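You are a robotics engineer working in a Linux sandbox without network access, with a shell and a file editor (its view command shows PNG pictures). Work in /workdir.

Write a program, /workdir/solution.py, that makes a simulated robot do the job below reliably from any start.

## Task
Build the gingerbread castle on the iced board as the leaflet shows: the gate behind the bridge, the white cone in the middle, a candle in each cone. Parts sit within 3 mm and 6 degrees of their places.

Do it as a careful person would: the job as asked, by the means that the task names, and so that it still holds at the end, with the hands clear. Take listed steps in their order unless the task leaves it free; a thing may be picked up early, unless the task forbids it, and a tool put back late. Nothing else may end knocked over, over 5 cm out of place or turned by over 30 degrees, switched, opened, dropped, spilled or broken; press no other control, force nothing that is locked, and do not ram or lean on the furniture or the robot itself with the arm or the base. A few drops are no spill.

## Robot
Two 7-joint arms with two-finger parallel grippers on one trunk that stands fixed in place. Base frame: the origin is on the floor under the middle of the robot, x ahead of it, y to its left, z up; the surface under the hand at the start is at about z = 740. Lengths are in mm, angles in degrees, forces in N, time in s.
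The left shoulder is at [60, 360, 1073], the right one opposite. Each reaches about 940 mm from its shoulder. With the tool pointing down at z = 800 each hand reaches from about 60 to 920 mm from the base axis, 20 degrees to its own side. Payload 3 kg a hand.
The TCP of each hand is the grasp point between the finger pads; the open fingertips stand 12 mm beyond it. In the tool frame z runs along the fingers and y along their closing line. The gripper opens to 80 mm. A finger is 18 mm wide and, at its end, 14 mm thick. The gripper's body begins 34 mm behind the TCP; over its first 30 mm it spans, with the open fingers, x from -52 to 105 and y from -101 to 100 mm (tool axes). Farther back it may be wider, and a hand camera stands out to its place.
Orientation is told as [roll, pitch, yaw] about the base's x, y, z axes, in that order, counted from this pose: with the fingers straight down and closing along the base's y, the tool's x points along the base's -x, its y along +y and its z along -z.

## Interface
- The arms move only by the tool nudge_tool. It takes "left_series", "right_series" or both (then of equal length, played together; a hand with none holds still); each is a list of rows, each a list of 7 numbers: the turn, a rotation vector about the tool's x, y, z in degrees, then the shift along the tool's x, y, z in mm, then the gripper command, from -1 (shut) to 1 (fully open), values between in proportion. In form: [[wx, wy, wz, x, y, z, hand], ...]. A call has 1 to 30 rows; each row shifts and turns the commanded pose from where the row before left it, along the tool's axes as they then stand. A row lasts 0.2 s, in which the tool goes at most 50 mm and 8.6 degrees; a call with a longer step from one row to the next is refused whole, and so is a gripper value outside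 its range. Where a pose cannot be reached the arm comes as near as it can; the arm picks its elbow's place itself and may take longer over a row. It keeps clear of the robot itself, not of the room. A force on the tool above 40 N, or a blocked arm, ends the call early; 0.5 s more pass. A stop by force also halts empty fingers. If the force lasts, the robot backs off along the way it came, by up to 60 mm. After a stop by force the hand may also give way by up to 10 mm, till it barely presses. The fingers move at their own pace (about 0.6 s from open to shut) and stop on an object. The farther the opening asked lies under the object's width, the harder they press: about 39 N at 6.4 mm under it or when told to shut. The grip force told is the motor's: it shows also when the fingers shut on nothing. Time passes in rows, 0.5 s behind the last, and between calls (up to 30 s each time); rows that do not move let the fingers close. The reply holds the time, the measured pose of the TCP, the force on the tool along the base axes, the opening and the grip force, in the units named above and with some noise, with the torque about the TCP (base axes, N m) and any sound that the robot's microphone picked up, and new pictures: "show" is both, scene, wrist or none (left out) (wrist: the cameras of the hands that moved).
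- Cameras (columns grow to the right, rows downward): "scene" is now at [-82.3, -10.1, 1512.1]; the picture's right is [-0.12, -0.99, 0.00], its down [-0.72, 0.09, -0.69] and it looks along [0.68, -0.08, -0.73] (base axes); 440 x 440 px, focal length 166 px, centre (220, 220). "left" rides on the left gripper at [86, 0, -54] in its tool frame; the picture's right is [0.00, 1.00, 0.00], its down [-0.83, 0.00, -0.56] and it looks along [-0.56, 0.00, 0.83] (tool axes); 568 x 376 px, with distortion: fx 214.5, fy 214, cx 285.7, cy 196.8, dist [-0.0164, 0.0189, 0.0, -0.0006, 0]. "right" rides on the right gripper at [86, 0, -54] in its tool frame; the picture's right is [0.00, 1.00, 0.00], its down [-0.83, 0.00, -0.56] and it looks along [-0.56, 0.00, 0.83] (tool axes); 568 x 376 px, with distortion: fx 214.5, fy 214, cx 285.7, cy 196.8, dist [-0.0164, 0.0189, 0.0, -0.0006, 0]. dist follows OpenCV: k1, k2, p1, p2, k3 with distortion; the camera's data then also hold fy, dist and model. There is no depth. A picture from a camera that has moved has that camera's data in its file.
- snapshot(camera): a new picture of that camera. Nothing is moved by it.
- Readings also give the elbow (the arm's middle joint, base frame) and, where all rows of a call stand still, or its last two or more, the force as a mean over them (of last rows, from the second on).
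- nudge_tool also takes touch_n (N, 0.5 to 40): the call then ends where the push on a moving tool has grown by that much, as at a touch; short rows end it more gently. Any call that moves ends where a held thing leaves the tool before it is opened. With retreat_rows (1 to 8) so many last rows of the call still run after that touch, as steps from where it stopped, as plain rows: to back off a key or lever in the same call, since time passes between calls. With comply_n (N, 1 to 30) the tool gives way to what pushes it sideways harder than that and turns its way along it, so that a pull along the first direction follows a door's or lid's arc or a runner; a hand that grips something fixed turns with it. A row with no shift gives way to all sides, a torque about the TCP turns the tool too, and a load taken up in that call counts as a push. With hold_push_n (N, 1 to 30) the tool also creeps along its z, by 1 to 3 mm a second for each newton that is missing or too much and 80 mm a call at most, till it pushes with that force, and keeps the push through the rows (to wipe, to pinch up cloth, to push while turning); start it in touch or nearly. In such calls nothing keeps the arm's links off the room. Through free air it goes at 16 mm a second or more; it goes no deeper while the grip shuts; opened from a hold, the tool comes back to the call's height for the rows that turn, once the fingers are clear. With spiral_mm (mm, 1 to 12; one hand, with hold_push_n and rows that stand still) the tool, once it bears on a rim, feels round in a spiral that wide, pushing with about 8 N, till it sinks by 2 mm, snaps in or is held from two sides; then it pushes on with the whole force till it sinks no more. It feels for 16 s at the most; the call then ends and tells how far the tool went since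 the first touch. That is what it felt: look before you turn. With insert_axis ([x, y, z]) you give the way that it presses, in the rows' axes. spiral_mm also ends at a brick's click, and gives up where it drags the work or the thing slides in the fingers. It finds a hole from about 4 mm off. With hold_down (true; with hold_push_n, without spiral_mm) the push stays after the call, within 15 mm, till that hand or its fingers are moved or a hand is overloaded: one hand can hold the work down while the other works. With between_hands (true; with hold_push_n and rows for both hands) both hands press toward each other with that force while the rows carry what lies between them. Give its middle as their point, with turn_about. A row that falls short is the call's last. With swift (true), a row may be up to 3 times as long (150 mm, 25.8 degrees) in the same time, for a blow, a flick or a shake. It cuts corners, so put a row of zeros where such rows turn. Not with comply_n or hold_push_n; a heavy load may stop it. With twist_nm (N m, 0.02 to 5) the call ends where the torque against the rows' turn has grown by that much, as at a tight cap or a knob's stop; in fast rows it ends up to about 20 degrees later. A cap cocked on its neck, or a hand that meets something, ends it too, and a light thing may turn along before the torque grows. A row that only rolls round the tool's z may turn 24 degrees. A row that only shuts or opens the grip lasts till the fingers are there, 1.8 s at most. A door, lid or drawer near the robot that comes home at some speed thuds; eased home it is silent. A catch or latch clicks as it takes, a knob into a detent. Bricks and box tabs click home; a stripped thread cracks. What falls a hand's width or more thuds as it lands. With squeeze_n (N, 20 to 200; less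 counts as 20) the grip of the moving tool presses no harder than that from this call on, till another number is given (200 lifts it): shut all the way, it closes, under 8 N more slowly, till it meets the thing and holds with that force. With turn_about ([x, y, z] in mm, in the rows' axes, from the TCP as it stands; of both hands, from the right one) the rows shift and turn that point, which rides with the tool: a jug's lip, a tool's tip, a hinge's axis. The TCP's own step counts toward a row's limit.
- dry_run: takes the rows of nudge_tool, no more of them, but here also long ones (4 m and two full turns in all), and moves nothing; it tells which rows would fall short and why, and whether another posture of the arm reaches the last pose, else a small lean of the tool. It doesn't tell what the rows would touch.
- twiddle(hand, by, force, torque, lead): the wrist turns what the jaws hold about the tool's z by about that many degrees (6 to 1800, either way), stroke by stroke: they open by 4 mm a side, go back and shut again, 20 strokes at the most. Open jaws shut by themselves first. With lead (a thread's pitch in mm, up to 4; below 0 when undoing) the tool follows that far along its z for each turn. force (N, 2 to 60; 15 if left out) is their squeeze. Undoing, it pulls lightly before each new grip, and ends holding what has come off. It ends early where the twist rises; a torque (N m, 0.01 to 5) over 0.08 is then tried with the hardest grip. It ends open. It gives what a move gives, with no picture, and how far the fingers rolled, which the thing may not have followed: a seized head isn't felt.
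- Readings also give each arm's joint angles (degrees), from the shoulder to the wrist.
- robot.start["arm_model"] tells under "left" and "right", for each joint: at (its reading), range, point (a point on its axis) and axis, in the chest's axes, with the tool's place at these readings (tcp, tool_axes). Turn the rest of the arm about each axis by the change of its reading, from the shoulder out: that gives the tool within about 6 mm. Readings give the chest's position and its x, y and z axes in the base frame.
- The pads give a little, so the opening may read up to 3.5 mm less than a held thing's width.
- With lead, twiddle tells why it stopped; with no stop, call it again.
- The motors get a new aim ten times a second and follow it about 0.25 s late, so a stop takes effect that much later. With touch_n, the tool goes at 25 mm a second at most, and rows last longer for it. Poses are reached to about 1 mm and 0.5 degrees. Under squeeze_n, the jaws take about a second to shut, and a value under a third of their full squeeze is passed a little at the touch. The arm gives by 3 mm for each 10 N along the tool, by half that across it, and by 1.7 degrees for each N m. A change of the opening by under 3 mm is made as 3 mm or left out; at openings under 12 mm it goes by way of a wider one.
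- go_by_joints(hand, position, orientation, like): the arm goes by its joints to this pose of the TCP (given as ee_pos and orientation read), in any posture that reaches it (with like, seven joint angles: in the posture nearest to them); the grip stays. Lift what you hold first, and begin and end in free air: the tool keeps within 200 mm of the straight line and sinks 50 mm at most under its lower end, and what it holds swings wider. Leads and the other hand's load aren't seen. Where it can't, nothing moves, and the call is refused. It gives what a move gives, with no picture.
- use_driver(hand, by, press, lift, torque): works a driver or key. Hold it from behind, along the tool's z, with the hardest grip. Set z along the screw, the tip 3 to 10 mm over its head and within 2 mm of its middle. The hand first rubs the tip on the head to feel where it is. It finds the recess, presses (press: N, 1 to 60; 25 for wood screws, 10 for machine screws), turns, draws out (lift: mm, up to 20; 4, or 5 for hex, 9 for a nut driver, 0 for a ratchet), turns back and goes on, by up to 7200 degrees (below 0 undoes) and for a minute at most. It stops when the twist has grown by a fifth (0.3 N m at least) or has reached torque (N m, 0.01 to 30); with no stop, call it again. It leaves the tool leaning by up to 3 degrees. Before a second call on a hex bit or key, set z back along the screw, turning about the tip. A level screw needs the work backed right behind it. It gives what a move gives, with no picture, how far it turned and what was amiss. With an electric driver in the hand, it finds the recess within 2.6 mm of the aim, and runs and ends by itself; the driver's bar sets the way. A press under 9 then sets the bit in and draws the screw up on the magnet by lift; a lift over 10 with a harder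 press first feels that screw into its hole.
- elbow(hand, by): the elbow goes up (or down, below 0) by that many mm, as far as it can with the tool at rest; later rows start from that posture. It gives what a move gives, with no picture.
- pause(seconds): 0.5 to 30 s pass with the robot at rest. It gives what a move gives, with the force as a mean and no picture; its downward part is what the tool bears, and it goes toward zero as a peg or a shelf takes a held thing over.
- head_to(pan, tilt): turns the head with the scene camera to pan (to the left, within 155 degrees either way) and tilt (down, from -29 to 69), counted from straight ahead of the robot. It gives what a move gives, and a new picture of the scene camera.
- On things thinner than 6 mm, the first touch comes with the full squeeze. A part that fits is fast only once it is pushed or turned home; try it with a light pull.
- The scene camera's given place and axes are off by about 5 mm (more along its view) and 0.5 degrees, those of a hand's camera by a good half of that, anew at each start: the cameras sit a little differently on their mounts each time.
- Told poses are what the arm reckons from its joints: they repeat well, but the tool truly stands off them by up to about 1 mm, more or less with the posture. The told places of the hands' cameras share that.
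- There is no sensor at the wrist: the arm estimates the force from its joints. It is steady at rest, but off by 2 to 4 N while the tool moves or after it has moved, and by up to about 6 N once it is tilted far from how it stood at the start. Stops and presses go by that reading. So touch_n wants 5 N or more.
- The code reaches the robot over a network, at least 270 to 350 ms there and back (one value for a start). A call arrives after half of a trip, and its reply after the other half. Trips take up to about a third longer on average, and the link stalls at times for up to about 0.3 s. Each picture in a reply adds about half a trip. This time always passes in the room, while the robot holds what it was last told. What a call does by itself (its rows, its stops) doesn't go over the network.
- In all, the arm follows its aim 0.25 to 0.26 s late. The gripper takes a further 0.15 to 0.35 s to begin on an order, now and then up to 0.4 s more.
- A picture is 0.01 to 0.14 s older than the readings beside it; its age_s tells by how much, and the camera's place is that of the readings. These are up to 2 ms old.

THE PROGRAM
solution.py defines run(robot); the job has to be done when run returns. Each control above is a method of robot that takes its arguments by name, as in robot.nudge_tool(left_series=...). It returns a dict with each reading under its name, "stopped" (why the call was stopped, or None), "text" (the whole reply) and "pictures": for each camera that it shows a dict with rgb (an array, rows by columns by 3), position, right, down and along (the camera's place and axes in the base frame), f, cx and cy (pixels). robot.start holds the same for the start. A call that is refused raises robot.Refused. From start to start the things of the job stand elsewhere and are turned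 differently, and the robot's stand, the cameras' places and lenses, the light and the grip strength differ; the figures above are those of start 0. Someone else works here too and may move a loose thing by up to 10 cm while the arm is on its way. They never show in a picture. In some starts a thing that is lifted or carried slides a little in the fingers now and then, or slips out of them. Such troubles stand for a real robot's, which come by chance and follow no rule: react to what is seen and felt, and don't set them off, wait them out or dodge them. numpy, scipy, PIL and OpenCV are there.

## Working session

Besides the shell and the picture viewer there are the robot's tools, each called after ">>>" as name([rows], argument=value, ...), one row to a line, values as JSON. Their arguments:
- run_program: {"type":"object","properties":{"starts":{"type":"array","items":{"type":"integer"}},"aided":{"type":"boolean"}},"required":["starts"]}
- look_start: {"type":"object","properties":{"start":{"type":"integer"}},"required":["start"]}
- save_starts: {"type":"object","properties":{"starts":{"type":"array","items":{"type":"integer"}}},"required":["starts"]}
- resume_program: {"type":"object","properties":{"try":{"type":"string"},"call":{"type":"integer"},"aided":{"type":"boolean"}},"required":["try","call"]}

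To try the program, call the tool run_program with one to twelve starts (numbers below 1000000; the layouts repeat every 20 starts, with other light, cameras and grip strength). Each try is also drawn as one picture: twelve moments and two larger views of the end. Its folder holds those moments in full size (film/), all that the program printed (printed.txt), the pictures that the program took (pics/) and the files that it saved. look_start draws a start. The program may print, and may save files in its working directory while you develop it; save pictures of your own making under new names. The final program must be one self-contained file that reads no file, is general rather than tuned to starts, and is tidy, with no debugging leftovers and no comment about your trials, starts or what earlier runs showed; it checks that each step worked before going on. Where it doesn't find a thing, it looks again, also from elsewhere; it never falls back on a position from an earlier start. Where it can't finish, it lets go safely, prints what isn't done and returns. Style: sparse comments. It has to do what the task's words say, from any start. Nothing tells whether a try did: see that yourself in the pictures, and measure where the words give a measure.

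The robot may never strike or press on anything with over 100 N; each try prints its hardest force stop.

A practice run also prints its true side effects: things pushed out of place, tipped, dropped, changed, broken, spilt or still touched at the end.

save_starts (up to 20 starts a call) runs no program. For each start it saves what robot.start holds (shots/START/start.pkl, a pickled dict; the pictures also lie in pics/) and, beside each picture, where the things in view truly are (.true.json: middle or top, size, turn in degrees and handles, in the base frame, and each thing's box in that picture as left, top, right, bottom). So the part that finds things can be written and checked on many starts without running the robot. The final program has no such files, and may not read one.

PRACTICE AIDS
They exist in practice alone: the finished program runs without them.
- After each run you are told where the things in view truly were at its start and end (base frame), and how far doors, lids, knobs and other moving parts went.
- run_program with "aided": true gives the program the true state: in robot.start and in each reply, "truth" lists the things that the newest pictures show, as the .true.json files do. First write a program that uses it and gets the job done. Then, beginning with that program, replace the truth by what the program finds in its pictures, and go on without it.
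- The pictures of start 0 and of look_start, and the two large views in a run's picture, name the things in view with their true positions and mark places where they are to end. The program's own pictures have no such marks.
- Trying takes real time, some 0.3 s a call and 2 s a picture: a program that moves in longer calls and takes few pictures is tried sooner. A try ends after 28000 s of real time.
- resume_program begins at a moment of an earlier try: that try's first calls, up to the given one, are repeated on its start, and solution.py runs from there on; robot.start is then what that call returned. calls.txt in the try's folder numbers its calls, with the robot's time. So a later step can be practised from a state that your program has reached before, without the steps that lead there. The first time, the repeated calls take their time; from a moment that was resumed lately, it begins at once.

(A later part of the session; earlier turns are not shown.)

```bash
cd /workdir && cat src/65_scene.py src/70_build.py
```

```text
# ---------------------------------------------------------------- keeping track of things

SURVEY = ((0, -5, 310), (-60, 20, 290), (60, 10, 290), (-45, -5, 260), (100, 0, 260), (0, 28, 260))


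class Scene:
    """Knows where the board and the parts are, and moves the hands about to find that out."""

    def __init__(self, robot):
        self.robot = robot
        self.arms = [Arm(robot, name) for name in ("right", "left")]
        self.places = leaflet()
        self.board = self.room = None
        self.things, self.spots, self.trays, self.traces = [], [], [], []

    def bodies(self, but=None):
        return [t.body for t in self.things if t is not but]

    def obstacles(self, but=None):
        return self.bodies(but) + [(BOARD, self.board)]

    @property
    def centre(self):
        return apply(self.board, BOARD_MIDDLE)

    def set_board(self, pose):
        for thing in self.things:
            if thing.place:
                thing.pose = pose @ inverse(self.board) @ thing.pose
        self.board = pose

    def forget(self, thing):
        self.things.remove(thing)
        if thing.place:
            thing.place.thing = None

    def lose(self, thing):
        self.forget(thing)
        self.traces.append(thing.middle)

    def lacking(self):
        known = collections.Counter(t.kind for t in self.things)
        return collections.Counter({kind: part.count for kind, part in PARTS.items()}) - known

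    def route(self, arm, start, goal):
        """Poses from start to goal that keep the hand and its load above all things and off the door."""
        points = hand_shape(80).corners
        if arm.load:
            points = np.vstack([points, apply(arm.hold, arm.load.shape.corners)])
        a, b = start[:2, 3], goal[:2, 3]
        top = TRAY + max([64] + [SHAPES[kind].height for kind in self.lacking()])
        for thing in self.things:
            at = thing.middle[:2]
            nearest = a + (b - a) * np.clip((at - a) @ (b - a) / ((b - a) @ (b - a) + 1e-6), 0, 1)
            if thing is not arm.load and np.linalg.norm(at - nearest) < (170 if thing.place else 270):
                top = max(top, thing.top)
        z = top + 25 - min((points @ p[2, :3]).min() for p in arm.between(start, goal, 999, 15) + [start])
        ends = [at_height(p, max(z, p[2, 3])) for p in (start, goal)]
        path = ends
        for aside in range(20, 200, 20):
            way = [p for leg in zip(path, path[1:]) for p in arm.between(*leg, 25)]
            if min(map(self.room.gap, way)) > min(20, *map(self.room.gap, ends)) - 3:
                break
            path = [ends[0], *(shifted(p, (-aside / 3, -aside, 0)) for p in ends), ends[1]]
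        return (path if start[2, 3] < z - 3 else path[1:]) + ([goal] if goal[2, 3] < z else [])

    def travel(self, arm, goal, short=False):
        """Goes to goal, or with short only to over it, once the other arm is out of the way."""
        self.make_way(arm)
        path = self.route(arm, arm.tool, goal)
        arm.move(*(path[:-1] if short and len(path) > 1 and path[-2][2, 3] > goal[2, 3] + 25 else path))

    def park(self, arm):
        if not arm.parked:
            arm.move(*self.route(arm, arm.tool, arm.home))

    def make_way(self, arm):
        for other in self.arms:
            if other is not arm:
                self.park(other)

    def look_at(self, arm, target, turn, pitch, distance):
        """A view of target from about that side, steepness and distance, as the reach allows."""
        for share, k in itertools.product((1, 0.5, 0), range(8)):
            yaw = arm.bearing(target) + share * turn * arm.side * (1 - 0.1 * k)
            pose = camera_pose(target, distance + 8 * k, yaw, pitch - 6 * k)
            pose = at_height(pose, max(p[2, 3] for p in self.route(arm, pose, pose)))
            pose = shifted(pose, (0, min(0, self.room.gap(pose) - 30), 0))
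            if arm.effort(pose) < np.inf:
                if arm.load is None:
                    self.make_way(arm)
                    self.rise(arm)
                    arm.asked = 80
                self.travel(arm, pose)
                return arm.look()
        raise Trouble("a place to look at is out of reach")

    def rise(self, arm):
        clear = self.route(arm, arm.tool, arm.tool)[0]
        if clear[2, 3] > arm.tool[2, 3] + 10:
            arm.move(clear)

    def nearest_arm(self, point):
        return min(self.arms, key=lambda arm: np.linalg.norm(point[:2] - arm.shoulder[:2]))

    def find_board(self):
        pictures = self.robot.start["pictures"]
        views = [View(pictures["scene"], told_pose(pictures["scene"]))]
        views += [View(pictures[arm.name], arm.tool @ arm.mount, NEUTRAL, arm.tool, arm.opening) for arm in self.arms]
        turns = [(0, 50), (-25, 45), (25, 45), (0, 65), (0, 35)]
        while True:
            self.board, score = spot_board(views[0], (600, 0), 440)
            if score < 0.4:
                self.board, score = max((spot_board(v, (600, 0), 440) for v in views), key=lambda found: found[1])
            if score >= 0.4:
                break
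            if not turns:
                raise Trouble("the board was not found")
            pan, down = turns.pop(0)
            picture = self.robot.head_to(pan=pan, tilt=down)["pictures"]["scene"]
            views[0] = View(picture, told_pose(picture))
        self.room = Room(views, self.centre)
        for arm in self.arms:
            arm.room = self.room

    def calibrate(self, arm):
        """Finds how the camera sits on the hand, and its colour cast, from the board and the finger pads."""
        for turns in ((60, 0, -60), (-45, 10, 45), (30, -10, -70)):
            views = [self.look_at(arm, self.centre, turn, -5 if abs(turn) > 20 else -15, 240) for turn in turns]
            icing = np.vstack([v.rgb[v.maps["icing"] > 0.8] for v in views])
            if len(icing) < 5000:
                continue
            balance = np.median(chroma(icing), axis=1) - GREEN, np.median(icing.mean(1))
            for view in views:
                view.set_balance(balance)
            guess, _ = spot_board(views[1], self.centre, 160)
            fit = Fit(views, [(BOARD, guess)], (20, 20, 0.3, 0.05, 0.05, 5), self.bodies(),
                      (10, 10, 6, 4, 2.5, 2, 2), lens_sigma=(4, 4, 6, 0.7, 0.7, 0.7))
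            self.set_board(upright(fit.pose, ICING))
            if fit.share > 0.55:
                arm.mount, arm.balance = arm.mount @ fit.lens, balance
                return
        raise Trouble(f"the {arm.name} camera could not be set by the board")

    def refit(self, views, thing, sigma=(20, 20, 0.5, 0.02, 0.02, 20), reaches=(4, 2.5, 2)):
        if PARTS[thing.kind].symmetry > 4:
            sigma = (*sigma[:5], 0.01)
        return Fit(views, [thing.body], sigma, self.obstacles(thing), reaches)

    def search(self, views, centre):
        """Adds the lacking things that show in the views."""
        space, found = Search(views, centre, 220), []
        for kinds in (["keep"], ["tower"], ["wall", "gate"], ["white cone", "pink cone"], ["bridge"], ["candle"]):
            shape, symmetry = SHAPES[kinds[0]], PARTS[kinds[0]].symmetry
            yaws = [0] if symmetry > 4 else range(0, 180 if symmetry == 2 else 90, 6)
            if not any(self.lacking()[kind] for kind in kinds):
                continue
            for pose in space.candidates(shape.solids[0], [frame(UP * TRAY, yaw) for yaw in yaws], self.bodies()):
                if gap_between(shape, pose, self.bodies()) < -2:
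                    continue
                thing = Thing(identify(views, kinds[0], pose, self.bodies())[0], pose)
                fit = self.refit(views, thing)
                if fit.share > 0.3 and fit.support > 25 and sum(self.lacking()[kind] for kind in kinds):
                    thing.pose = upright(fit.pose, TRAY)
                    self.things.append(thing)
                    found.append(thing)
        unsure = []
        for thing in found:
            thing.pose = upright(self.refit(views, thing).pose, TRAY)
            thing.kind, thing.pose, sure = identify(views, thing.kind, thing.pose, self.bodies(thing))
            if not sure:
                unsure.append(thing)
        counts = collections.Counter(t.kind for t in self.things)
        return found, unsure + [t for t in found if counts[t.kind] > PARTS[t.kind].count]

    def review(self, views, but=None):
        """Forgets the things that should show plainly in the views and do not."""
        gone = []
        for thing in self.things:
            if thing is not but and any(np.linalg.norm(thing.middle - v.eye) < 330 and v.sees(thing.middle[None], (), 20)
                                        for v in views):
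                fit = self.refit(views, thing, (1, 1, 0.6, 0.3, 0.3, 1), (3, 2))
                if fit.extent > 35 * len(views) ** 0.5 and fit.share < 0.12:
                    gone.append(thing)
        for thing in gone:
            self.lose(thing)
        return gone

    def survey(self, centre):
        """Looks round centre from three sides, and from more while things there are unclear."""
        arm, views, found = self.nearest_arm(centre), [], []
        for side in SURVEY:
            views.append(self.look_at(arm, np.r_[centre[:2], ICING], *side))
            if len(views) >= 3:
                for thing in found:
                    self.forget(thing)
                self.review(views)
                found, unsure = self.search(views, centre)
                if not unsure:
                    break
        return found

    def get_to_know(self):
        self.find_board()
        for arm in self.arms:
            self.calibrate(arm)
            self.trays.append(self.centre + (0, 315 * arm.side, 0))
            found = self.survey(self.trays[-1])
            for thing in found:
                thing.socket = PARTS[thing.kind].socket
            if sum(t.kind == "tower" or "cone" in t.kind for t in found) > 5:
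                (x, y), size, yaw = cv2.minAreaRect(np.float32([t.pose[:2, 3] for t in found]))
                steps = np.linspace(-0.5, 0.5, 7)
                self.spots = apply(frame((x, y, TRAY), yaw), [(i * size[0], j * size[1], 0) for i in steps for j in steps])

    def find_lacking(self):
        """Looks where things were last seen, then all over the table."""
        for centre in [*self.traces[::-1][:2], self.centre, *self.trays]:
            if self.lacking():
                self.survey(centre)
        self.traces = []

    def follow_board(self, view):
        self.set_board(upright(self.board, ICING))
        castle = [(BOARD, self.board)] + [t.body for t in self.things if t.place]
        loose = [t.body for t in self.things if not t.place]
        fit = Fit([view], castle, (0.7, 0.7, 0.5, 0.08, 0.08, 0.15), loose, (3, 2, 2))
        if fit.share < 0.4:
            raise Trouble("the board is not where it was")
        self.set_board(fit.pose)


# ---------------------------------------------------------------- the job

HELD = (4, 0.4, 4, 0.4, 5, 0.5)
NUDGES = [(0, 0), (0, 0), (0, 1.2), (0, -1.2), (1.2, 0), (-1.2, 0), (1.3, 1.3), (-1.3, -1.3), (1.3, -1.3), (-1.3, 1.3)]


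class Builder(Scene):
    def __init__(self, robot):
        super().__init__(robot)
        self.failures = collections.Counter()
        self.job = None

    def burden(self, arm, thing, grasp):
        return 6 * self.failures[arm.name, thing.kind, grasp] + 0.5 * arm.parked

    def plan_direct(self, place):
        best = Transfer(np.inf)
        for thing in self.things:
            if thing.kind == place.kind and not thing.place:
                plan = plan_transfer(self.arms, thing, [self.board @ place.pose], self.obstacles(thing), self.burden, best.cost)
                best = plan if plan.arm else best
        return best

    def plan_relay(self, place):
        """A transfer to a free spot of the tray from where the part can be taken to its place."""
        best, target = Transfer(np.inf), self.board @ place.pose
        symmetry = PARTS[place.kind].symmetry
        yaws = [0] if symmetry > 4 else range(0, 360 // symmetry, 45)
        for thing in (t for t in self.things if t.kind == place.kind and not t.place):
            others = self.obstacles(thing)
            spots = sorted(self.spots, key=lambda spot: np.linalg.norm(spot - target[:3, 3]))
            spots = [s for s in spots if gap_between(thing.shape, frame(s), self.bodies(thing), 25) >= 25][:12]
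            for spot, yaw in itertools.product(spots[::2] + spots[1::2], yaws):
                between = frame(spot, yaw)
                second = plan_transfer(self.arms, Thing(thing.kind, between), [target], others, self.burden, best.cost)
                if second.arm:
                    first = plan_transfer(self.arms, thing, [between], others, self.burden, best.cost - second.cost)
                    if first.arm:
                        first.cost += second.cost
                        best = first
                if best.cost < 6:
                    return best
        return best

    def plan(self, place):
        """A transfer that the arm can follow, and whether it ends at the place."""
        for _ in range(12):
            plan, direct = self.plan_direct(place), True
            if plan.cost > 30 and PARTS[place.kind].width > 20:
                relay = self.plan_relay(place)
                if relay.cost + 15 < plan.cost:
                    plan, direct = relay, False
            if not plan.arm:
                break
            self.make_way(plan.arm)
            ends = [[shifted(s.tool, UP * 130), s.tool, shifted(s.tool, UP * 130)] for s in (plan.pick, plan.put)]
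            if plan.arm.can_follow(ends[0] + ends[1]):
                return plan, direct
            self.failures[plan.arm.name, place.kind, plan.grasp] += 3
        raise Trouble(f"there is no way to bring a {place.kind} to its place")

    def over(self, thing, tool):
        """The tool pose raised till the fingertips are clear over the thing."""
        return at_height(tool, thing.top + 32)

    def confirm(self, thing, view):
        fit = self.refit([view], thing, (3, 3, 0.6, 0.02, 0.02, 1.5), (8, 4, 2.5, 2))
        if fit.extent > 12:
            if fit.share < 0.25:
                self.lose(thing)
                raise Trouble(f"the {thing.kind} is not where it was")
            thing.pose = fit.pose

    def pick(self, plan):
        arm, thing, part = plan.arm, plan.thing, PARTS[plan.thing.kind]
        thing.pose, grasp = plan.pick.pose, part.grasps[plan.grasp]
        self.rise(arm)
        arm.asked = part.before
        self.travel(arm, self.over(thing, thing.pose @ grasp))
        view = arm.look()
        self.confirm(thing, view)
        for gone in self.review([view], thing):
            raise Trouble(f"a {gone.kind} is not where it was")
        goal = thing.pose @ grasp
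        if arm.feel(shifted(self.over(thing, goal), -UP * 10), goal, pace=5, force=8):
            raise Trouble(f"the hand met something on its way to the {thing.kind}")
        self.confirm(thing, arm.look())
        off = untwist(inverse(arm.tool) @ thing.pose @ grasp)
        if np.linalg.norm(off[:3]) > 4:
            raise Trouble(f"the {thing.kind} is not between the fingers")
        arm.set_opening(0)
        if abs(arm.opening - part.width + 1) > 3:
            arm.set_opening(part.before)
            self.lose(thing)
            raise Trouble(f"the {thing.kind} was not gripped")
        plan.pick.pose = thing.pose
        arm.load, arm.hold = thing, twist(off * (1, 0, 1, 0, 1, 0)) @ inverse(grasp)
        arm.move(shifted(arm.tool, UP * 20), pace=8)

    def follow_load(self, arm, view):
        thing = arm.load
        fit = Fit([view], [thing.body], HELD, self.obstacles(thing), (10, 5, 3, 2), about=arm.tool)
        if fit.share < 0.2:
            raise Trouble(f"the {thing.kind} is not seen in the hand")
        thing.pose, arm.hold = fit.pose, inverse(arm.tool) @ fit.pose

    def align(self, arm, target, place, height):
        """Holds the load at about that height over its target, and gives the target as last seen."""
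        on_board = inverse(self.board) @ target
        for _ in range(5):
            view = arm.look()
            self.follow_load(arm, view)
            if place:
                self.follow_board(view)
                target = self.board @ on_board
            off = untwist(inverse(target) @ arm.load.pose)
            if off[2] < height + 8 and np.linalg.norm(off[:2]) < 2 and np.linalg.norm(off[3:]) < 1.5:
                return target
            goal = shifted(target, UP * height) @ inverse(arm.hold)
            level = [at_height(goal, max(goal[2, 3], arm.tool[2, 3]))] if np.linalg.norm(off[:2]) > 4 else []
            arm.move(*level, goal, pace=25)
        raise Trouble(f"the {arm.load.kind} does not come to rest over its place")

    def lower(self, arm, target, entry):
        """Lowers the load into its seat, as far as the hand has room, and tells whether it got there."""
        thing, part = arm.load, PARTS[arm.load.kind]
        seated = target @ inverse(arm.hold)
        short, gap = room_for(seated, part.after, self.obstacles(thing), part.slack)
        if gap < 1:
            raise Trouble(f"the hand has no room to set the {thing.kind} in")
        goal = shifted(seated, UP * (short or -1.5))
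        arm.move(shifted(seated, UP * (entry + 5)), pace=5)
        arm.move(shifted(seated, UP * (entry + 2.5)), pace=5)
        for force in (6, 8):
            arm.feel(shifted(goal, UP * max(0, arm.tool[2, 3] - goal[2, 3] - 1)), goal, force=force, pace=2 if entry < 20 else 4)
            if (arm.tool - seated)[2, 3] < short + 2.5:
                return True
        arm.move(shifted(arm.tool, UP * (seated[2, 3] + entry + 12 - arm.tool[2, 3])), pace=8)
        return False

    def put(self, arm, target, place=None, entry=0):
        thing, part = arm.load, PARTS[arm.load.kind]
        self.travel(arm, shifted(target, UP * (entry + 14)) @ inverse(arm.hold), short=True)
        for nudge in NUDGES:
            target = self.align(arm, target, place, entry + 12)
            if self.lower(arm, target @ frame((*nudge, 0)), entry):
                break
        else:
            raise Trouble(f"the {thing.kind} does not go in")
        arm.set_opening(part.after)
        arm.load, thing.pose, thing.place, thing.socket = None, target, place, entry
        if place:
            place.thing = thing
        arm.move(shifted(arm.tool, UP * 12), self.over(thing, arm.tool), pace=15)
        self.check(thing, arm.look())

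    def check(self, thing, view):
        if thing.place:
            self.follow_board(view)
        self.refit([view], thing, (1.5, 1.5, 3, 1, 1, 2), (6, 3, 2))
        for gone in self.review([view]):
            raise Trouble(f"a {gone.kind} is not where it was")

    def free_hands(self):
        for arm in self.arms:
            thing = arm.load
            if thing:
                arm.set_opening(0)
                if abs(arm.opening - PARTS[thing.kind].width) > 5:
                    arm.load = None
                    self.lose(thing)
                else:
                    self.put(arm, self.job.pick.pose, None, thing.socket)

    def next_place(self):
        empty = [p for p in self.places if not p.thing]
        return min(empty, key=lambda p: (p.step, -(self.board @ p.pose)[0, 3]), default=None)

    def work(self):
        self.free_hands()
        while place := self.next_place():
            self.find_lacking()
            self.job, direct = self.plan(place)
            self.pick(self.job)
            if direct:
                self.put(self.job.arm, self.job.put.pose, place, PARTS[place.kind].entry)
            else:
                self.put(self.job.arm, self.job.put.pose)
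        for side in SURVEY[:3] + ((-100, 0, 260), (100, 0, 260), (0, -25, 240)):
            self.look_at(self.nearest_arm(self.centre), self.board[:3, 3] + UP * 60, *side)
        for arm in self.arms:
            self.park(arm)

    def build(self):
        self.get_to_know()
        for _ in range(5):
            try:
                return self.work()
            except Trouble as trouble:
                print(trouble)
        raise Trouble("too much went wrong")


def run(robot):
    try:
        Builder(robot).build()
    except Trouble as trouble:
        print("Not done:", trouble)
```

```bash
cd /workdir && cat dev/hook.py dev/data.py dev/show.py dev/plansim.py mk.sh; ls runs; nproc; free -g
```

```text
# ================================================================ development logging
import pickle, time, os, traceback
np.set_printoptions(precision=1, suppress=True, linewidth=200)
_LOG = open('log.txt', 'w'); _N = [0, 0]; _B = []; _LAST = {}
def say(*a): print(*a, file=_LOG, flush=True)
def _truth(kind, at):
    names = {'keep': 'big ginger', 'tower': 'grooved', 'panel': 'panel', 'bridge': 'bridge', 'pink cone': 'pink', 'white cone': 'white', 'candle': 'candle', 'board': 'board'}
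    ts = [t for t in _LAST.get('truth') or [] if names[kind] in t['name']]
    if not ts: return ''
    t = min(ts, key=lambda t: np.linalg.norm(np.array(t['centre']) - at))
    return 'T(d%s yaw%g tilt%g)' % (np.array(t['centre']) - at, t['yaw'], t['tilt'])
_send = Arm.send
def send(self, rows, **o):
    r = _send(self, rows, **o); _N[0] += 1
    if r.get('truth') and o.get('show'): _LAST['truth'] = r['truth']
    _LAST['r'] = r
    extra = [l for l in r['text'].split('\n') if any(w in l.lower() for w in ('sound', 'hear', 'short', 'reach', 'thud'))]
    if r['stopped'] or extra: say('    stop', self.name, str(r['stopped']).split('; the commanded')[0].replace('the force on the tool changed by as much as was asked','touch'), extra, r[self.name + '_ft_force'], 't=%.0f' % r['clock'])
    return r
Arm.send = send
_look = Arm.look
def look(self):
    v = _look(self); _N[1] += 1; b = _B[0]; r = _LAST['r']
    os.makedirs('v', exist_ok=True)
    pickle.dump(dict(pic=r['pictures'][self.name], arm=self.name, tool=self.tool, mount=self.mount, bal=self.balance, opening=self.opening, board=b.board, truth=r.get('truth'),
                     things=[(t.kind, t.pose, b.places.index(t.place) if t.place else None, t is self.load) for t in b.things], clock=r['clock']), open('v/%03d.pkl' % _N[1], 'wb'))
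    say('  look', _N[1], self.name, self.tool[:3, 3], np.array(self.angles(self.tool)[:3]), 'open %.1f t=%.0f' % (self.opening, r['clock']), 'elb', np.array(r[self.name + '_elbow']).round())
    return v
Arm.look = look
_fit = Fit.__init__; _QUIET = [0]
def fit(self, views, bodies, *a, **k):
    _fit(self, views, bodies, *a, **k); shape = bodies[0][0]
    if not _QUIET[0]:
        kind = 'board' if shape is BOARD else [n for n, s in SHAPES.items() if s is shape][0].replace('wall', 'panel')
        at = apply(self.pose, shape.middle + ((0, 0, -6) if kind == 'board' else 0))
        say('      fit', kind, self.shift, 'q%.2f n%d' % (self.share, self.extent), 'sd', self.doubt, _truth(kind, at), *(['lens', untwist(self.lens)] if k.get('lens_sigma') else []))
Fit.__init__ = fit
_search = Builder.search
def search(self, *a, **k):
    _QUIET[0] += 1; t = time.process_time()
    try: r = _search(self, *a, **k)
    finally: _QUIET[0] -= 1
    say('  search %.1fs' % (time.process_time() - t), [(t.kind, *map(int, t.pose[:3, 3]), int(heading(t.pose[:, 0])), int(tilt(t.pose))) for t in r[0]], 'unsure', [t.kind for t in r[1]])
    return r
Builder.search = search
_review = Builder.review
def review(self, *a, **k):
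    _QUIET[0] += 1
    try: r = _review(self, *a, **k)
    finally: _QUIET[0] -= 1
    if r: say('  GONE', [(t.kind, t.pose[:3, 3]) for t in r])
    return r
Builder.review = review
_plan = Builder.plan
def save(b):
    os.makedirs('s', exist_ok=True)
    pickle.dump(dict(board=b.board, room=vars(b.room), spots=b.spots, trays=b.trays, traces=b.traces, arms=[(a.mount, a.balance, a.asked) for a in b.arms],
        things=[(t.kind, t.pose, b.places.index(t.place) if t.place else None, t.socket) for t in b.things]), open('s/%07.1f.pkl' % _LAST['r']['clock'], 'wb'))
_move = Arm.move
def move(self, *path, **k):
    _move(self, *path, **k)
    if k.get('pace') == 5: say('    near err', (self.tool - path[-1])[:3, 3], untwist(inverse(path[-1]) @ self.tool)[3:])
Arm.move = move
def plan(self, place):
    t = time.process_time(); save(self); p, d = _plan(self, place)
    say('PLAN', self.places.index(place), place.kind, p.arm.name, 'direct' if d else 'RELAY', 'cost %.1f' % p.cost, 'grasp', p.grasp, np.array(p.arm.angles(p.pick.tool)[1:3]), np.array(p.arm.angles(p.put.tool)[1:3]), 'short %.1f' % p.put.short, '%.1fs' % (time.process_time() - t))
    return p, d
Builder.plan = plan
_feel = Arm.feel
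def feel(self, *path, **k):
    r = _feel(self, *path, **k); say('    feel', r, 'err', (self.tool - path[-1])[:3, 3], untwist(inverse(path[-1]) @ self.tool)[3:], 'F', _LAST['r'][self.name + '_ft_force']); return r
Arm.feel = feel
_tr = Trouble.__init__
def tr(self, *a): say('TROUBLE', *a); _tr(self, *a)
Trouble.__init__ = tr
_init = Builder.__init__
def init(self, robot): _init(self, robot); _B.append(self)
Builder.__init__ = init
_run = run
def run(robot):
    try: _run(robot)
    except Exception: say(traceback.format_exc()); print(traceback.format_exc()[-600:])
    print('calls', _N, 'clock', _LAST['r']['clock'], 'cpu %.0f' % time.process_time())
import sys,glob,pickle,re,numpy as np
for f in sorted(glob.glob('/workdir/src/[0-9]*.py')): exec(compile(open(f).read(),f,'exec'))
from PIL import Image
NOM=np.eye(4);NOM[:3,:3]=np.array([[0,1,0],[-.8272,0,-.562],[-.562,0,.8272]]).T;NOM[:3,3]=[86,0,-54]
KIND={'big gingerbread tower':'keep','grooved gingerbread tower':'tower','gingerbread gate panel':'gate','gingerbread window panel':'wall','chocolate bridge':'bridge','pink wafer cone':'pink cone','white wafer cone':'white cone','birthday candle':'candle','iced cake board':'board'}
def toolof(r,h):
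    a=r[h+'_orientation'];return frame(r[h+'_ee_pos'],a[2],a[1],a[0])@TOOL_DOWN
def truthof(L):
    T={}
    for l in L:
        for t in l[2].get('truth',[]): T[(t['name'],tuple(t['centre']))]=t
    out=[]
    for t in T.values():
        k=KIND[t['name']];P=frame([*t['centre'][:2],t['foot_top_z'][0]],t['yaw'])
        if k=='board': P=at_height(P,758)@frame([0,22,0])
        out.append((k,P))
    return out
def shape(k): return BOARD if k=='board' else SHAPES[k]
PAL={'green':(0,120,0),'icing':(0,110,0),'blue':(0,80,255),'crust':(255,60,0),'wafer':(220,200,0),'pink':(255,0,200),'cocoa':(0,200,200),'white':(90,90,90),'window':(0,0,255)}
def classpic(v): return np.clip(sum(v.maps[k][...,None]*np.array(c) for k,c in PAL.items()),0,255).astype(np.uint8)
def montage(ims,cols,out='/workdir/dev/a.png',sc=1,rot=True):
    ims=[cv2.resize(np.ascontiguousarray(i[::-1,::-1] if rot else i).astype(np.uint8),None,fx=sc,fy=sc,interpolation=cv2.INTER_CUBIC) for i in ims]
    h=max(i.shape[0] for i in ims);w=max(i.shape[1] for i in ims);W=np.zeros((h*-(-len(ims)//cols),w*cols,3),np.uint8)
    for k,i in enumerate(ims): W[k//cols*h:k//cols*h+i.shape[0],k%cols*w:k%cols*w+i.shape[1]]=i
    Image.fromarray(W).save(out)
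def loadrun(d): return pickle.load(open(f'/workdir/runs/{d}/log.pkl','rb'))
def viewof(l,mount=NOM,bal=NEUTRAL):
    n,c,r,last=l;tool=toolof(last,c);return View(r['pictures'][c],tool@mount,bal,tool,last[c+'_opening'])
def greenbal(vs):
    x=np.vstack([v.rgb[v.maps['icing']>.9] for v in vs]);return np.median(chroma(x),axis=1)-GREEN,np.median(x.mean(1))
np.set_printoptions(precision=2,suppress=True,linewidth=200)
def draw(v,items,S=3):
    im=cv2.resize(v.rgb.astype(np.uint8),None,fx=S,fy=S,interpolation=cv2.INTER_CUBIC)
    for i,(sh,P) in enumerate(items):
        p,n,c,s=outline(v,sh,P,v.hand+[o for j,o in enumerate(items) if j!=i]);px=v.project(p);g,cl=find_edges(v,px,n,c,2)
        for q,gg,cc in zip(px,g,cl): cv2.circle(im,tuple(((q+.5)*S-.5).round().astype(int)),1,(0,255,255) if cc>.3 and abs(gg)<.7 else (255,255,0) if cc>.3 else (255,0,255),-1)
    return im
def calibrate(L,h,T,sel=('cal',)):
    vs=[viewof(l) for l in L if l[1]==h and l[0] in sel];bal=greenbal(vs)
    for v in vs:v.set_balance(bal)
    B=[P for k,P in T if k=='board'][0]
    f=Fit(vs,[(BOARD,B)],(20,20,.3,.05,.05,5),[],reaches=(10,10,6,4,2.5,2,2),lens_sigma=(4,4,6,.7,.7,.7))
    return f,bal,vs,B
def sub(f,a,b):
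    f='/workdir/src/'+f if '/' not in f else f
    s=open(f).read();assert s.count(a)==1,(f,a,s.count(a));open(f,'w').write(s.replace(a,b))
def loadv(run,n):
    d=pickle.load(open(glob.glob(f'/workdir/runs/{run}*/v/{n:03d}.pkl')[0],'rb'))
    return View(d['pic'],d['tool']@d['mount'],d['bal'],d['tool'],d['opening']),d
def itemsof(d): return [(SHAPES[k],P) for k,P,_,_ in d['things']]+[(BOARD,d['board'])]
class _R:
    class Refused(Exception): pass
def mkbuilder(start):
    r=_R();r.start=pickle.load(open(f'/workdir/shots/{start%20}/start.pkl','rb'));b=Builder(r);b.find_board();return b
def builder(run,n):
    v,d=loadv(run,n);b=mkbuilder(int(glob.glob(f'/workdir/runs/{run}*')[0].split('start')[-1]));b.board=d['board']
    for k,P,pl,_ in d['things']:
        t=Thing(k,P);b.things.append(t)
        if pl is not None: t.place=b.places[pl];t.place.thing=t
    return b
# show.py run cols scale n1 n2 ... [-r raw] [-c class]
exec(open('/workdir/dev/data.py').read())
a=sys.argv[1:];ims=[];S=float(a[2])
for n in a[3:]:
    if n[0]=='-': continue
    run,n=(n.split(':') if ':' in n else (a[0],n));v,d=loadv(run,int(n))
    ims.append(cv2.resize(classpic(v) if '-c' in a else v.rgb,None,fx=S,fy=S,interpolation=cv2.INTER_CUBIC).clip(0,255) if '-r' in a or '-c' in a else draw(v,itemsof(d),S))
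montage(ims,int(a[1]))
exec(open('/workdir/dev/data.py').read())
import json,time
def layout(s):
    T=[]
    for c in ('scene','left','right'): T+=json.load(open(f'/workdir/shots/{s}/pics/000_{c}.true.json'))['things']
    return truthof([(0,0,{'truth':T})])
ref=builder('009_start0',14).things;K0=frame(ref[9].pose[:3,3],-93);P0=[t for t in ref if t.kind=='wall']
def sim(s,mod=None):
    L=layout(s);b=mkbuilder(s);b.board=[P for k,P in L if k=='board'][0];K=[P for k,P in L if k=='keep'][0]
    pan=[(k,P) for k,P in L if k in('wall','gate')];pan0=[t.pose for t in ref if t.kind in('wall','gate')]
    R0=frame(np.mean([p[:3,3] for p in pan0],0),-95);R=frame(np.mean([p[:3,3] for k,p in pan],0),heading(pan[0][1][:,0]))
    b.things=[Thing(k,P) for k,P in pan]+[Thing(t.kind,(R@inverse(R0) if t.kind=='candle' else K@inverse(K0))@t.pose) for t in ref if t.kind not in('wall','gate')]
    found=[t for t in b.things if t.kind not in('wall','gate','candle')]
    (x,y),size,yaw=cv2.minAreaRect(np.float32([t.pose[:2,3] for t in found]));steps=np.linspace(-.5,.5,7)
    b.spots=apply(frame((x,y,TRAY),yaw),[(i*size[0],j*size[1],0) for i in steps for j in steps])
    if mod: mod(b)
    st=dict(gap=99,stretch=0,rows=0,turn=0)
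    def move(self,*path,pace=45):
        for g in path:
            for p in self.between(self.tool,g,pace): st['gap']=min(st['gap'],b.room.gap(p));st['stretch']=max(st['stretch'],self.stretch(p));st['rows']+=1;st['turn']=max(st['turn'],abs(self.angles(p)[3]))
            self.tool=g
        if self.load: self.load.pose=self.tool@self.hold
    Arm.move=move;Arm.can_follow=lambda *a:True;Arm.look=lambda s:None
    for arm in b.arms:
        for turn in (60,0,-60): b.look_at(arm,b.centre,turn,-5 if abs(turn)>20 else -15,240)
        for side in SURVEY: b.look_at(arm,b.centre+(0,315*arm.side,0),*side)
    out=[];t0=time.time()
    try:
      while place:=b.next_place():
        p,d=b.plan(place);a=p.arm;th=p.thing;th.pose=p.pick.pose
        b.travel(a,b.over(th,p.pick.tool));a.tool=p.pick.tool;a.load,a.hold=th,inverse(a.tool)@th.pose
        b.travel(a,shifted(p.put.tool,UP*(14+PARTS[th.kind].entry)));a.load=None;th.pose=p.put.pose;a.tool=b.over(th,p.put.tool)
        if d: th.place=place;place.thing=th
        out.append(('' if d else '*')+th.kind[0]+a.name[0].upper()+('%.0f'%p.cost if p.cost>3 else '')+('/%d'%(180-tilt(p.put.tool)+.5) if tilt(p.put.tool)<175 else ''))
    except Trouble as e: out.append(str(e))
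    print(s,' '.join(out),{k:int(v) for k,v in st.items()},'%.0fs'%(time.time()-t0))
if __name__=='__main__':
    for s in map(int,sys.argv[1:] or range(20)): sim(s)
#!/bin/bash
# mk.sh [final]
cd /workdir; cat src/[0-9]*.py > solution.py
[ "$1" = final ] || cat dev/hook.py >> solution.py
python3 -m py_compile solution.py && wc -l solution.py; rm -rf __pycache__
002_start1
003_start0
004_start0
005_start0
006_start14
006_start17
006_start19
006_start3
006_start7
006_start8
007_start0
008_start0
009_start0
009_start14
009_start3
010_start20
010_start23
010_start28
010_start34
010_start36
010_start37
010_start39
011_start16
2
               total        used        free      shared  buff/cache   available
Mem:               3           0           3           0           0           3
Swap:              0           0           0
```

```bash
cd /workdir && cp solution.py dev/elbow_exp.py && ./mk.sh && for s in 34 37 20 36; do echo == $s; grep -n -E "TROUBLE|GONE|PLAN" runs/010_start$s/log.txt | cut -c1-170 | grep -B2 -A2 -E "TROUBLE|GONE"; done
```

```text
1452 solution.py
== 34
269:PLAN 11 pink cone right direct cost 0.0 grasp 0 [  0. 120.] [-0.  51.8] short 0.0 0.3s
287:PLAN 10 pink cone left direct cost 4.1 grasp 2 [-10. -60.] [-10.  -38.1] short 0.0 0.2s
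306:  GONE [('bridge', array([ 644. , -197.1,  751.9]))]
307:TROUBLE a bridge is not where it was
324:TROUBLE there is no way to bring a bridge to its place
337:TROUBLE there is no way to bring a bridge to its place
350:TROUBLE there is no way to bring a bridge to its place
363:TROUBLE there is no way to bring a bridge to its place
364:TROUBLE too much went wrong
== 37
53:PLAN 4 tower left direct cost 15.9 grasp 17 [-20.    2.4] [-20.  -82.6] short 0.0 0.1s
71:PLAN 2 tower left direct cost 6.8 grasp 11 [-10.  -87.2] [-10.  -82.5] short 0.0 0.1s
89:  GONE [('candle', array([ 584.7, -354.5,  744. ]))]
90:TROUBLE a candle is not where it was
95:PLAN 1 tower left direct cost 0.5 grasp 0 [  0.  -87.4] [ -0.  -82.6] short 0.0 0.0s
114:PLAN 7 wall right direct cost 11.5 grasp 0 [ 0.  90.8] [ 0.  97.4] short 15.6 0.2s
--
318:PLAN 18 candle right direct cost 6.1 grasp 2 [-10.  30.] [-9.9 22.5] short 0.0 0.3s
336:PLAN 16 candle right direct cost 0.0 grasp 0 [ 0. 45.] [-0.  67.6] short 0.0 0.3s
355:  GONE [('bridge', array([ 640.5, -101.2,  752.5]))]
356:TROUBLE a bridge is not where it was
373:TROUBLE there is no way to bring a bridge to its place
386:TROUBLE there is no way to bring a bridge to its place
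399:TROUBLE there is no way to bring a bridge to its place
400:TROUBLE too much went wrong
== 20
182:PLAN 9 bridge left direct cost 18.6 grasp 20 [-20.   -2.7] [-19.9   4.8] short 4.6 0.4s
200:PLAN 12 pink cone right direct cost 0.5 grasp 0 [ 0. 90.] [ 0. 65.] short 0.0 0.5s
203:TROUBLE the pink cone is not where it was
208:PLAN 12 pink cone right direct cost 0.5 grasp 0 [  0. 120.] [ 0. 65.] short 0.0 0.5s
226:PLAN 13 pink cone left direct cost 0.5 grasp 0 [  0. -60.] [ -0.  -70.3] short 0.0 0.3s
== 36
19:PLAN 0 keep left direct cost 0.0 grasp 0 [ 0.  -0.8] [  0.  -84.9] short 0.0 0.1s
33:TROUBLE the left arm was stopped: stopped in row 3 (left hand): the force on the tool passed its limit at 44 N (the readings are from after the stop); the commanded po
44:PLAN 0 keep left direct cost 0.0 grasp 0 [ -0.  -90.3] [  0.  -84.9] short 0.0 0.0s
62:PLAN 3 tower left direct cost 0.3 grasp 2 [  0.  -90.6] [  0.1 -84.9] short 0.0 0.2s
--
99:PLAN 2 tower left direct cost 0.1 grasp 3 [  0.  -90.1] [ -0.  -84.8] short 0.0 0.1s
117:PLAN 1 tower left direct cost 0.0 grasp 0 [  0.  -90.4] [ -0.  -84.6] short 0.0 0.1s
140:TROUBLE the left arm was stopped: stopped in row 3 (left hand): the force on the tool passed its limit at 52 N (the readings are from after the stop); the commanded p
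146:TROUBLE the left arm was stopped: stopped in row 3 (left hand): the force on the tool passed its limit at 44 N (the readings are from after the stop); the commanded p
152:TROUBLE the left arm was stopped: stopped in row 3 (left hand): the force on the tool passed its limit at 49 N (the readings are from after the stop); the commanded p
160:TROUBLE the left arm was stopped: stopped in row 3 (left hand): the force on the tool passed its limit at 46 N (the readings are from after the stop); the commanded p
161:TROUBLE too much went wrong
```

```bash
cd /workdir && tail -60 dev/elbow_exp.py; ls runs/010_start34 runs/010_start34/film
```

```text
        except self.robot.Refused as refusal:
            raise Trouble(f"a move was refused: {refusal}")
        self.note(reply)
        if self.load:
            self.load.pose = self.tool @ self.hold
        return reply

    def can_follow(self, path):
        rows = self.rows(path, 400, 100)
        try:
            return "every row is in reach" in self.robot.dry_run(**{self.name + "_series": rows})["text"]
        except self.robot.Refused:
            return False

    def move(self, *path, pace=45):
        rows = self.rows(path, pace)
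        for i in range(0, len(rows), 30):
            stopped = self.send(rows[i:i + 30])["stopped"]
            if stopped:
                raise Trouble(f"the {self.name} arm was stopped: {stopped}")
        miss = untwist(inverse(self.tool) @ path[-1])
        if np.linalg.norm(miss[:3]) > 8 or np.linalg.norm(miss[3:]) > 3:
            raise Trouble(f"the {self.name} arm fell short")

    def feel(self, *path, pace=2, force=6):
        """Moves slowly and tells whether a touch ended the move."""
        rows = self.rows(path, pace, 2)
        return any(self.send(rows[i:i + 30], touch_n=force)["stopped"] for i in range(0, len(rows), 30))

    def set_opening(self, opening):
        self.asked = opening
        self.send([[0, 0, 0, 0, 0, 0, self.grip]])

    def look(self):
        picture = self.send([[0, 0, 0, 0, 0, 0, self.grip]], show="wrist")["pictures"][self.name]
        return View(picture, self.tool @ self.mount, self.balance, self.tool, self.opening)
def run(robot):
    a=Arm(robot,'left');log=open('log.txt','w');last={}
    note=a.note
    def n(r): last.update(r);note(r)
    a.note=n;n(robot.start)
    def say(w):
        e=np.array(last['left_elbow'])-a.shoulder;u=unit((a.tool[:3,3]-a.shoulder)[:2])
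        print('%-22s'%w,a.tool[:3,3].round(),'off %d'%(u[0]*e[1]-u[1]*e[0]),np.round(last['left_elbow']),np.round(last['left_joint angles']),'t%.1f'%last['clock'],last['stopped'] or '',file=log,flush=True)
    def go(x,y,z,yaw=0,pitch=0): a.move(tool_pose((x,y,z),yaw,pitch));say('go %d %d'%(yaw,pitch))
    def el(by):
        try: r=robot.elbow(hand='left',by=by);n(r);say('elbow %d'%by);print(r['text'][:160].replace('\n',' | '),file=log)
        except robot.Refused as e: print('refused',e,file=log)
    say('start')
    for x in (450,420,390,360,335): go(x,370,1050)
    go(600,330,1000);el(100);go(600,330,1000,-90);go(600,330,1000,90);go(600,330,1000,-150);go(600,330,1000,0);el(100)
    go(600,0,1000,-90);el(100);go(650,330,1000,0);el(100)
    go(420,370,1050);go(420,370,1200);go(335,370,1200);go(600,330,1000);el(100)
    go(420,400,900);go(420,400,900,-60);go(600,330,1000);el(100)
    j=np.array(last['left_joint angles']);j[2]=0;print(j,file=log)
    for d in (-15,15):
        like=j+(d,0,-d,0,0,0,0)
        try: n(robot.go_by_joints(hand='left',position=last['left_ee_pos'],orientation=last['left_orientation'],like=list(map(float,like))));say('joints %d'%d)
        except robot.Refused as e: print('refused',e,file=log)
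    go(600,400,1000);go(600,400,900);go(600,330,1000)
runs/010_start34:
calls.txt
film
film.png
log.txt
pics
printed.txt
s
solution.py
v

runs/010_start34/film:
00_0s.png
01_38s.png
02_66s.png
03_102s.png
04_151s.png
05_213s.png
06_268s.png
07_377s.png
08_518s.png
09_678s.png
10_753s.png
11_864s.png
```

```bash
cd /workdir && sed -n '178,200p;296,312p' runs/010_start34/log.txt | cut -c1-190; echo; sed -n '84,95p;350,357p' runs/010_start37/log.txt | cut -c1-190
```

```text
      fit panel [-0.7  0.2  0.   0.  -0.  -0.1] q0.72 n201 sd [0.8 0.1 0.4 0.  0.  0.1] T(d[-0.3 -0.8  0.2] yaw-91 tilt0)
  look 60 right [ 726.8 -124.3  948.4] [-0.  -0.1  7.3] open 5.9 t=408 elb [ 289. -264. 1285.]
      fit panel [ 0.2 -0.  -0.5 -0.   0.8  0.2] q0.81 n127 sd [1.1 0.1 0.6 0.2 1.3 0.1] T(d[ 0.1 -0.5 -0.3] yaw-173 tilt0)
      fit board [-0.   0.1 -0.2  0.1  0.  -0. ] q0.73 n717 sd [0.1 0.1 0.2 0.1 0.1 0. ] T(d[ 0.1 -0.9  0.2] yaw-83 tilt0)
  look 61 right [ 727.8 -124.2  914.4] [-0.1 -0.6  6.8] open 5.9 t=412 elb [ 297. -260. 1274.]
      fit panel [ 0.3  0.   0.1  0.1 -0.2  0.1] q0.82 n115 sd [1.2 0.1 0.8 0.2 1.7 0.1] T(d[ 0.1 -0.6 -0.2] yaw-173 tilt1)
      fit board [ 0.1  0.  -0.4  0.1  0.   0. ] q0.72 n698 sd [0.1 0.1 0.1 0.  0.1 0. ] T(d[ 0.  -0.8  0.4] yaw-83 tilt0)
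    near err [0.  0.4 0.1] [-0.2  0.1  0. ]
    near err [-0.2  0.   0.4] [-0.2  0.1  0. ]
    feel False err [ 0.4  0.  -0.5] [-0.1  0.1  0. ] F [-0.6, 0.5, 1.7]
  look 62 right [ 728.7 -124.   855.8] [ 0.1 -0.2  7.1] open 15.2 t=423 elb [ 314. -255. 1249.]
      fit board [ 0.1 -0.5  0.   0.1  0.  -0.1] q0.64 n516 sd [0.1 0.1 0.1 0.  0.  0. ] T(d[ 0.5 -0.7 -0. ] yaw-83 tilt0)
      fit panel [ 0.1  0.  -1.  -0.1 -0.   0.1] q0.81 n35 sd [1.5 0.8 2.5 0.8 1.  0.9] T(d[1.  0.1 1. ] yaw-173 tilt0)
PLAN 5 gate right direct cost 7.0 grasp 0 [ 0.  89.2] [-0.  96.7] short 15.6 0.1s
  look 63 right [ 720.5 -490.5  842.5] [ 0.   0.2 89.4] open 28.1 t=431 elb [ 315. -415. 1270.]
      fit panel [ 0.5  0.2 -0.1  0.   0.  -0.2] q0.83 n203 sd [0.6 0.1 0.5 0.  0.  0.1] T(d[-0.1 -0.5  0.2] yaw-91 tilt0)
    feel False err [ 0.8  0.  -0.2] [-0.   0.2  0.3] F [2.1, 0.7, 0.5]
  look 64 right [ 720.8 -489.4  802.1] [ 0.   0.2 88.8] open 28.1 t=435 elb [ 329. -418. 1249.]
      fit panel [-0.6 -0.2  0.1  0.   0.  -0.1] q0.73 n201 sd [0.9 0.1 0.4 0.  0.  0.1] T(d[-0.3  0.1  0. ] yaw-91 tilt0)
  look 65 right [ 671.1 -193.   948.9] [-0.2  0.  96.7] open 5.9 t=444 elb [ 254. -328. 1334.]
      fit panel [-1.  -0.  -0.2 -0.1  0.4  0.3] q0.80 n121 sd [1.2 0.1 0.8 0.2 1.7 0.2] T(d[-0.1 -0.2  0. ] yaw-83 tilt0)
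      fit board [ 0.1  0.1  0.1  0.  -0.   0. ] q0.71 n768 sd [0.1 0.1 0.1 0.1 0.1 0.1] T(d[ 0.4 -0.6 -0.1] yaw-83 tilt0)
  look 66 right [ 673.1 -193.3  914.4] [-0.2  0.  97.2] open 5.9 t=447 elb [ 268. -327. 1322.]
  look 93 left [ 665.1 -132.5  874.1] [  0.2  -9.5 -38.1] open 31.4 t=628 elb [ 316.  207. 1206.]
      fit pink cone [ 0.3 -0.  -0.1  0.   0.5 -0. ] q0.71 n80 sd [0.5 0.1 0.5 0.3 1.3 0.5] T(d[ 0.8 -0.1 -0.2] yaw-71 tilt0)
      fit board [-0.1  0.3 -0.3  0.  -0.  -0. ] q0.62 n517 sd [0.2 0.1 0.2 0.1 0.1 0.1] T(d[ 0.3 -0.5  0.3] yaw-83 tilt0)
    near err [0.3 0.2 0.4] [ 0.2 -0.1 -0.1]
    near err [ 0.2 -0.   0.1] [ 0.2 -0.1 -0.1]
    stop left stopped in row 7 (left hand): touch [] [-0.6, 2.2, 0.0] t=633
    feel True err [ 0.1 -0.1  2.5] [-0.1  0.2  0. ] F [-0.6, 2.2, 0.0]
  look 94 left [ 666.  -133.1  917.4] [  0.1 -10.1 -38.1] open 46.2 t=638 elb [ 308.  212. 1225.]
      fit board [ 0.1 -0.2 -0.1 -0.   0.   0. ] q0.65 n949 sd [0.1 0.1 0.2 0.1 0.1 0.1] T(d[ 0.4 -0.3  0.1] yaw-83 tilt0)
      fit pink cone [ 0.7  0.2  0.2  0.1  0.  -0. ] q0.70 n128 sd [0.5 0.2 0.8 0.5 0.9 0. ] T(d[0.1 0.3 0.3] yaw-71 tilt0)
  GONE [('bridge', array([ 644. , -197.1,  751.9]))]
TROUBLE a bridge is not where it was
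  look 95 right [ 541.8 -224.4  952.9] [-0.1 -4.7 15.6] open 79.9 t=648 elb [ 140. -338. 1389.]
  look 96 right [ 642.3 -205.2  959.1] [ 0.1 19.7 75.7] open 79.9 t=652 elb [ 252. -316. 1333.]
  look 97 right [ 613.2 -166.6  955.3] [  0.1   9.8 -44.2] open 79.9 t=658 elb [ 223. -316. 1353.]
  search 0.5s [] unsure []
  look 98 right [ 610.9 -215.2  952.9] [-0.2 -5.  14.7] open 79.9 t=663 elb [ 194. -332. 1369.]

    near err [ 0.3  0.4 -0. ] [-0.1  0.   0.1]
    feel False err [0.2 0.  1.5] [-0.   0.   0.1] F [0.4, -0.2, 4.7]
  look 32 left [ 676.9 -160.6  877.6] [ -0.2  -9.8 -82.4] open 50.1 t=209 elb [ 341.  210. 1145.]
      fit board [-0.1  0.1 -0.3 -0.  -0.  -0.1] q0.77 n387 sd [0.1 0.1 0.1 0.1 0.1 0.1] T(d[-0.  -0.7  0.3] yaw-83 tilt0)
      fit tower [-0.3 -0.8 -0.1 -0.4  0.2  0.3] q0.78 n121 sd [0.4 0.7 0.4 0.5 0.3 0.7] T(d[-0.1  0.4 -0.1] yaw8 tilt0)
  GONE [('candle', array([ 584.7, -354.5,  744. ]))]
TROUBLE a candle is not where it was
  look 33 right [ 479.  -354.5  953.1] [ 0.  -4.9  0.6] open 80.1 t=217 elb [  69. -333. 1398.]
  look 34 right [ 580.8 -361.8  959.1] [ 0.2 20.1 60.6] open 80.1 t=222 elb [ 196. -367. 1370.]
  look 35 right [ 563.3 -317.9  954.7] [  0.   10.1 -59.1] open 80.1 t=228 elb [ 166. -361. 1382.]
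  search 0.4s [('candle', 584, -354, 744, 0, 0)] unsure []
PLAN 1 tower left direct cost 0.5 grasp 0 [  0.  -87.4] [ -0.  -82.6] short 0.0 0.0s
    stop right stopped in row 10 (right hand): touch [] [-0.1, -0.7, 0.5] t=723
    feel True err [ 0.9 -0.3  2.2] [-0.3 -0.  -0.2] F [-0.1, -0.7, 0.5]
  look 107 right [ 678.8 -157.7  961. ] [ 0.2  1.3 67.8] open 19.9 t=728 elb [ 256. -296. 1326.]
      fit board [-0.3  0.2  0.4 -0.1  0.   0.1] q0.61 n1114 sd [0.2 0.1 0.2 0.1 0.1 0.1] T(d[-0.  -1.  -0.5] yaw-83 tilt0)
      fit candle [-0.3 -0.3 -0.  -0.2 -0.1  0. ] q0.77 n60 sd [1.3 0.3 1.6 0.5 1.  0. ] T(d[ 0.2 -0.9 -0.4] yaw-66 tilt0)
  GONE [('bridge', array([ 640.5, -101.2,  752.5]))]
TROUBLE a bridge is not where it was
  look 108 right [ 544.4 -143.1  964.5] [ 0.  -5.  24.1] open 79.8 t=734 elb [ 151. -319. 1384.]
```

View /workdir/runs/010_start39/film.png

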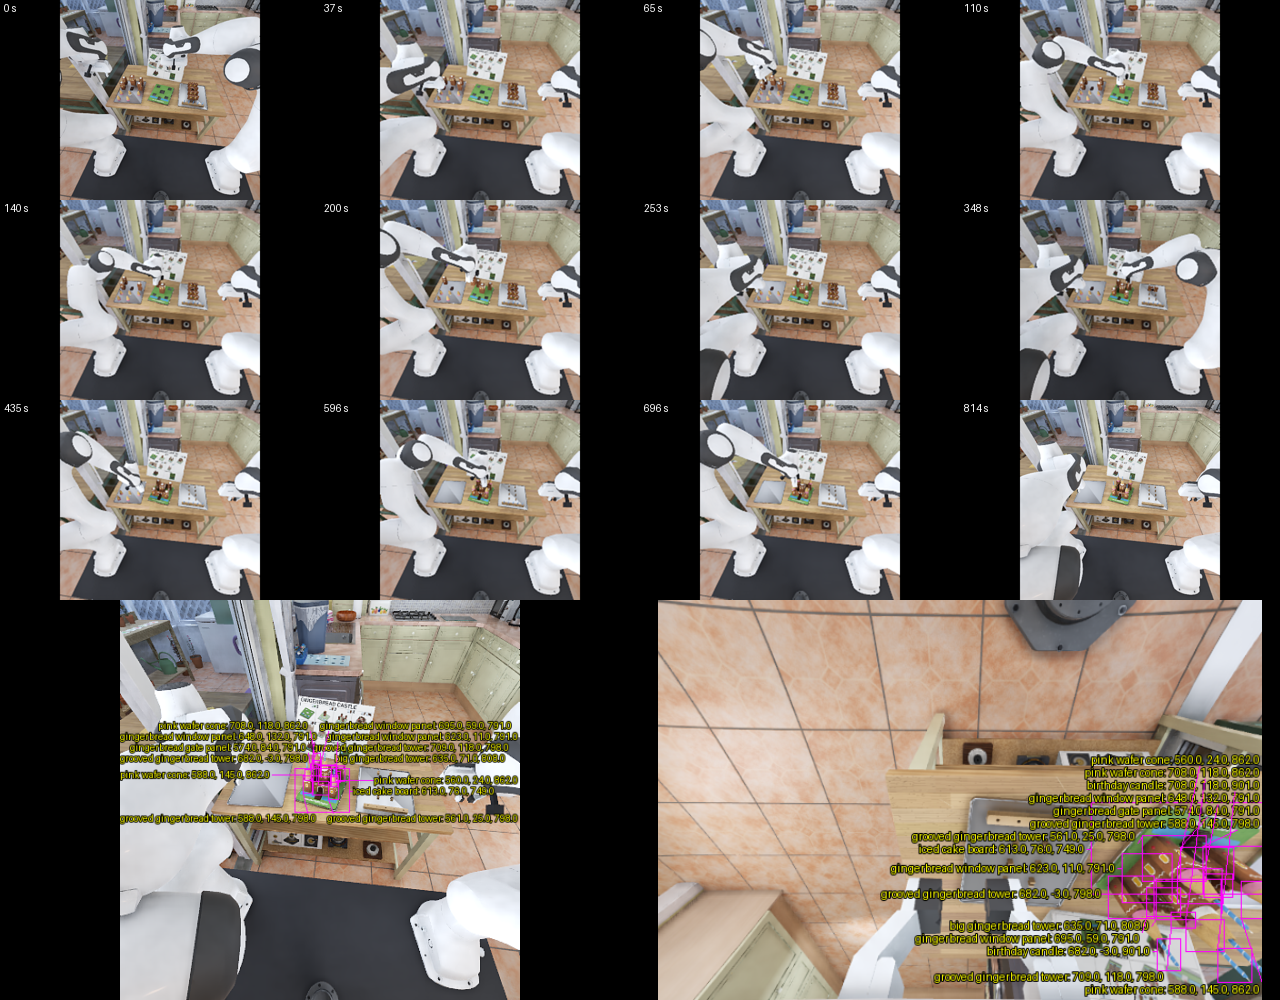

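```bash
cd /workdir && ls runs/010_start39/v | tail -1; python3 dev/show.py 010_start39 2 1.4 113 114 115 117 -r; cp dev/a.png dev/b.png; python3 dev/show.py 010_start34 2 1.6 94 010_start37:107 010_start37:32 96
```

```text
119.pkl
```

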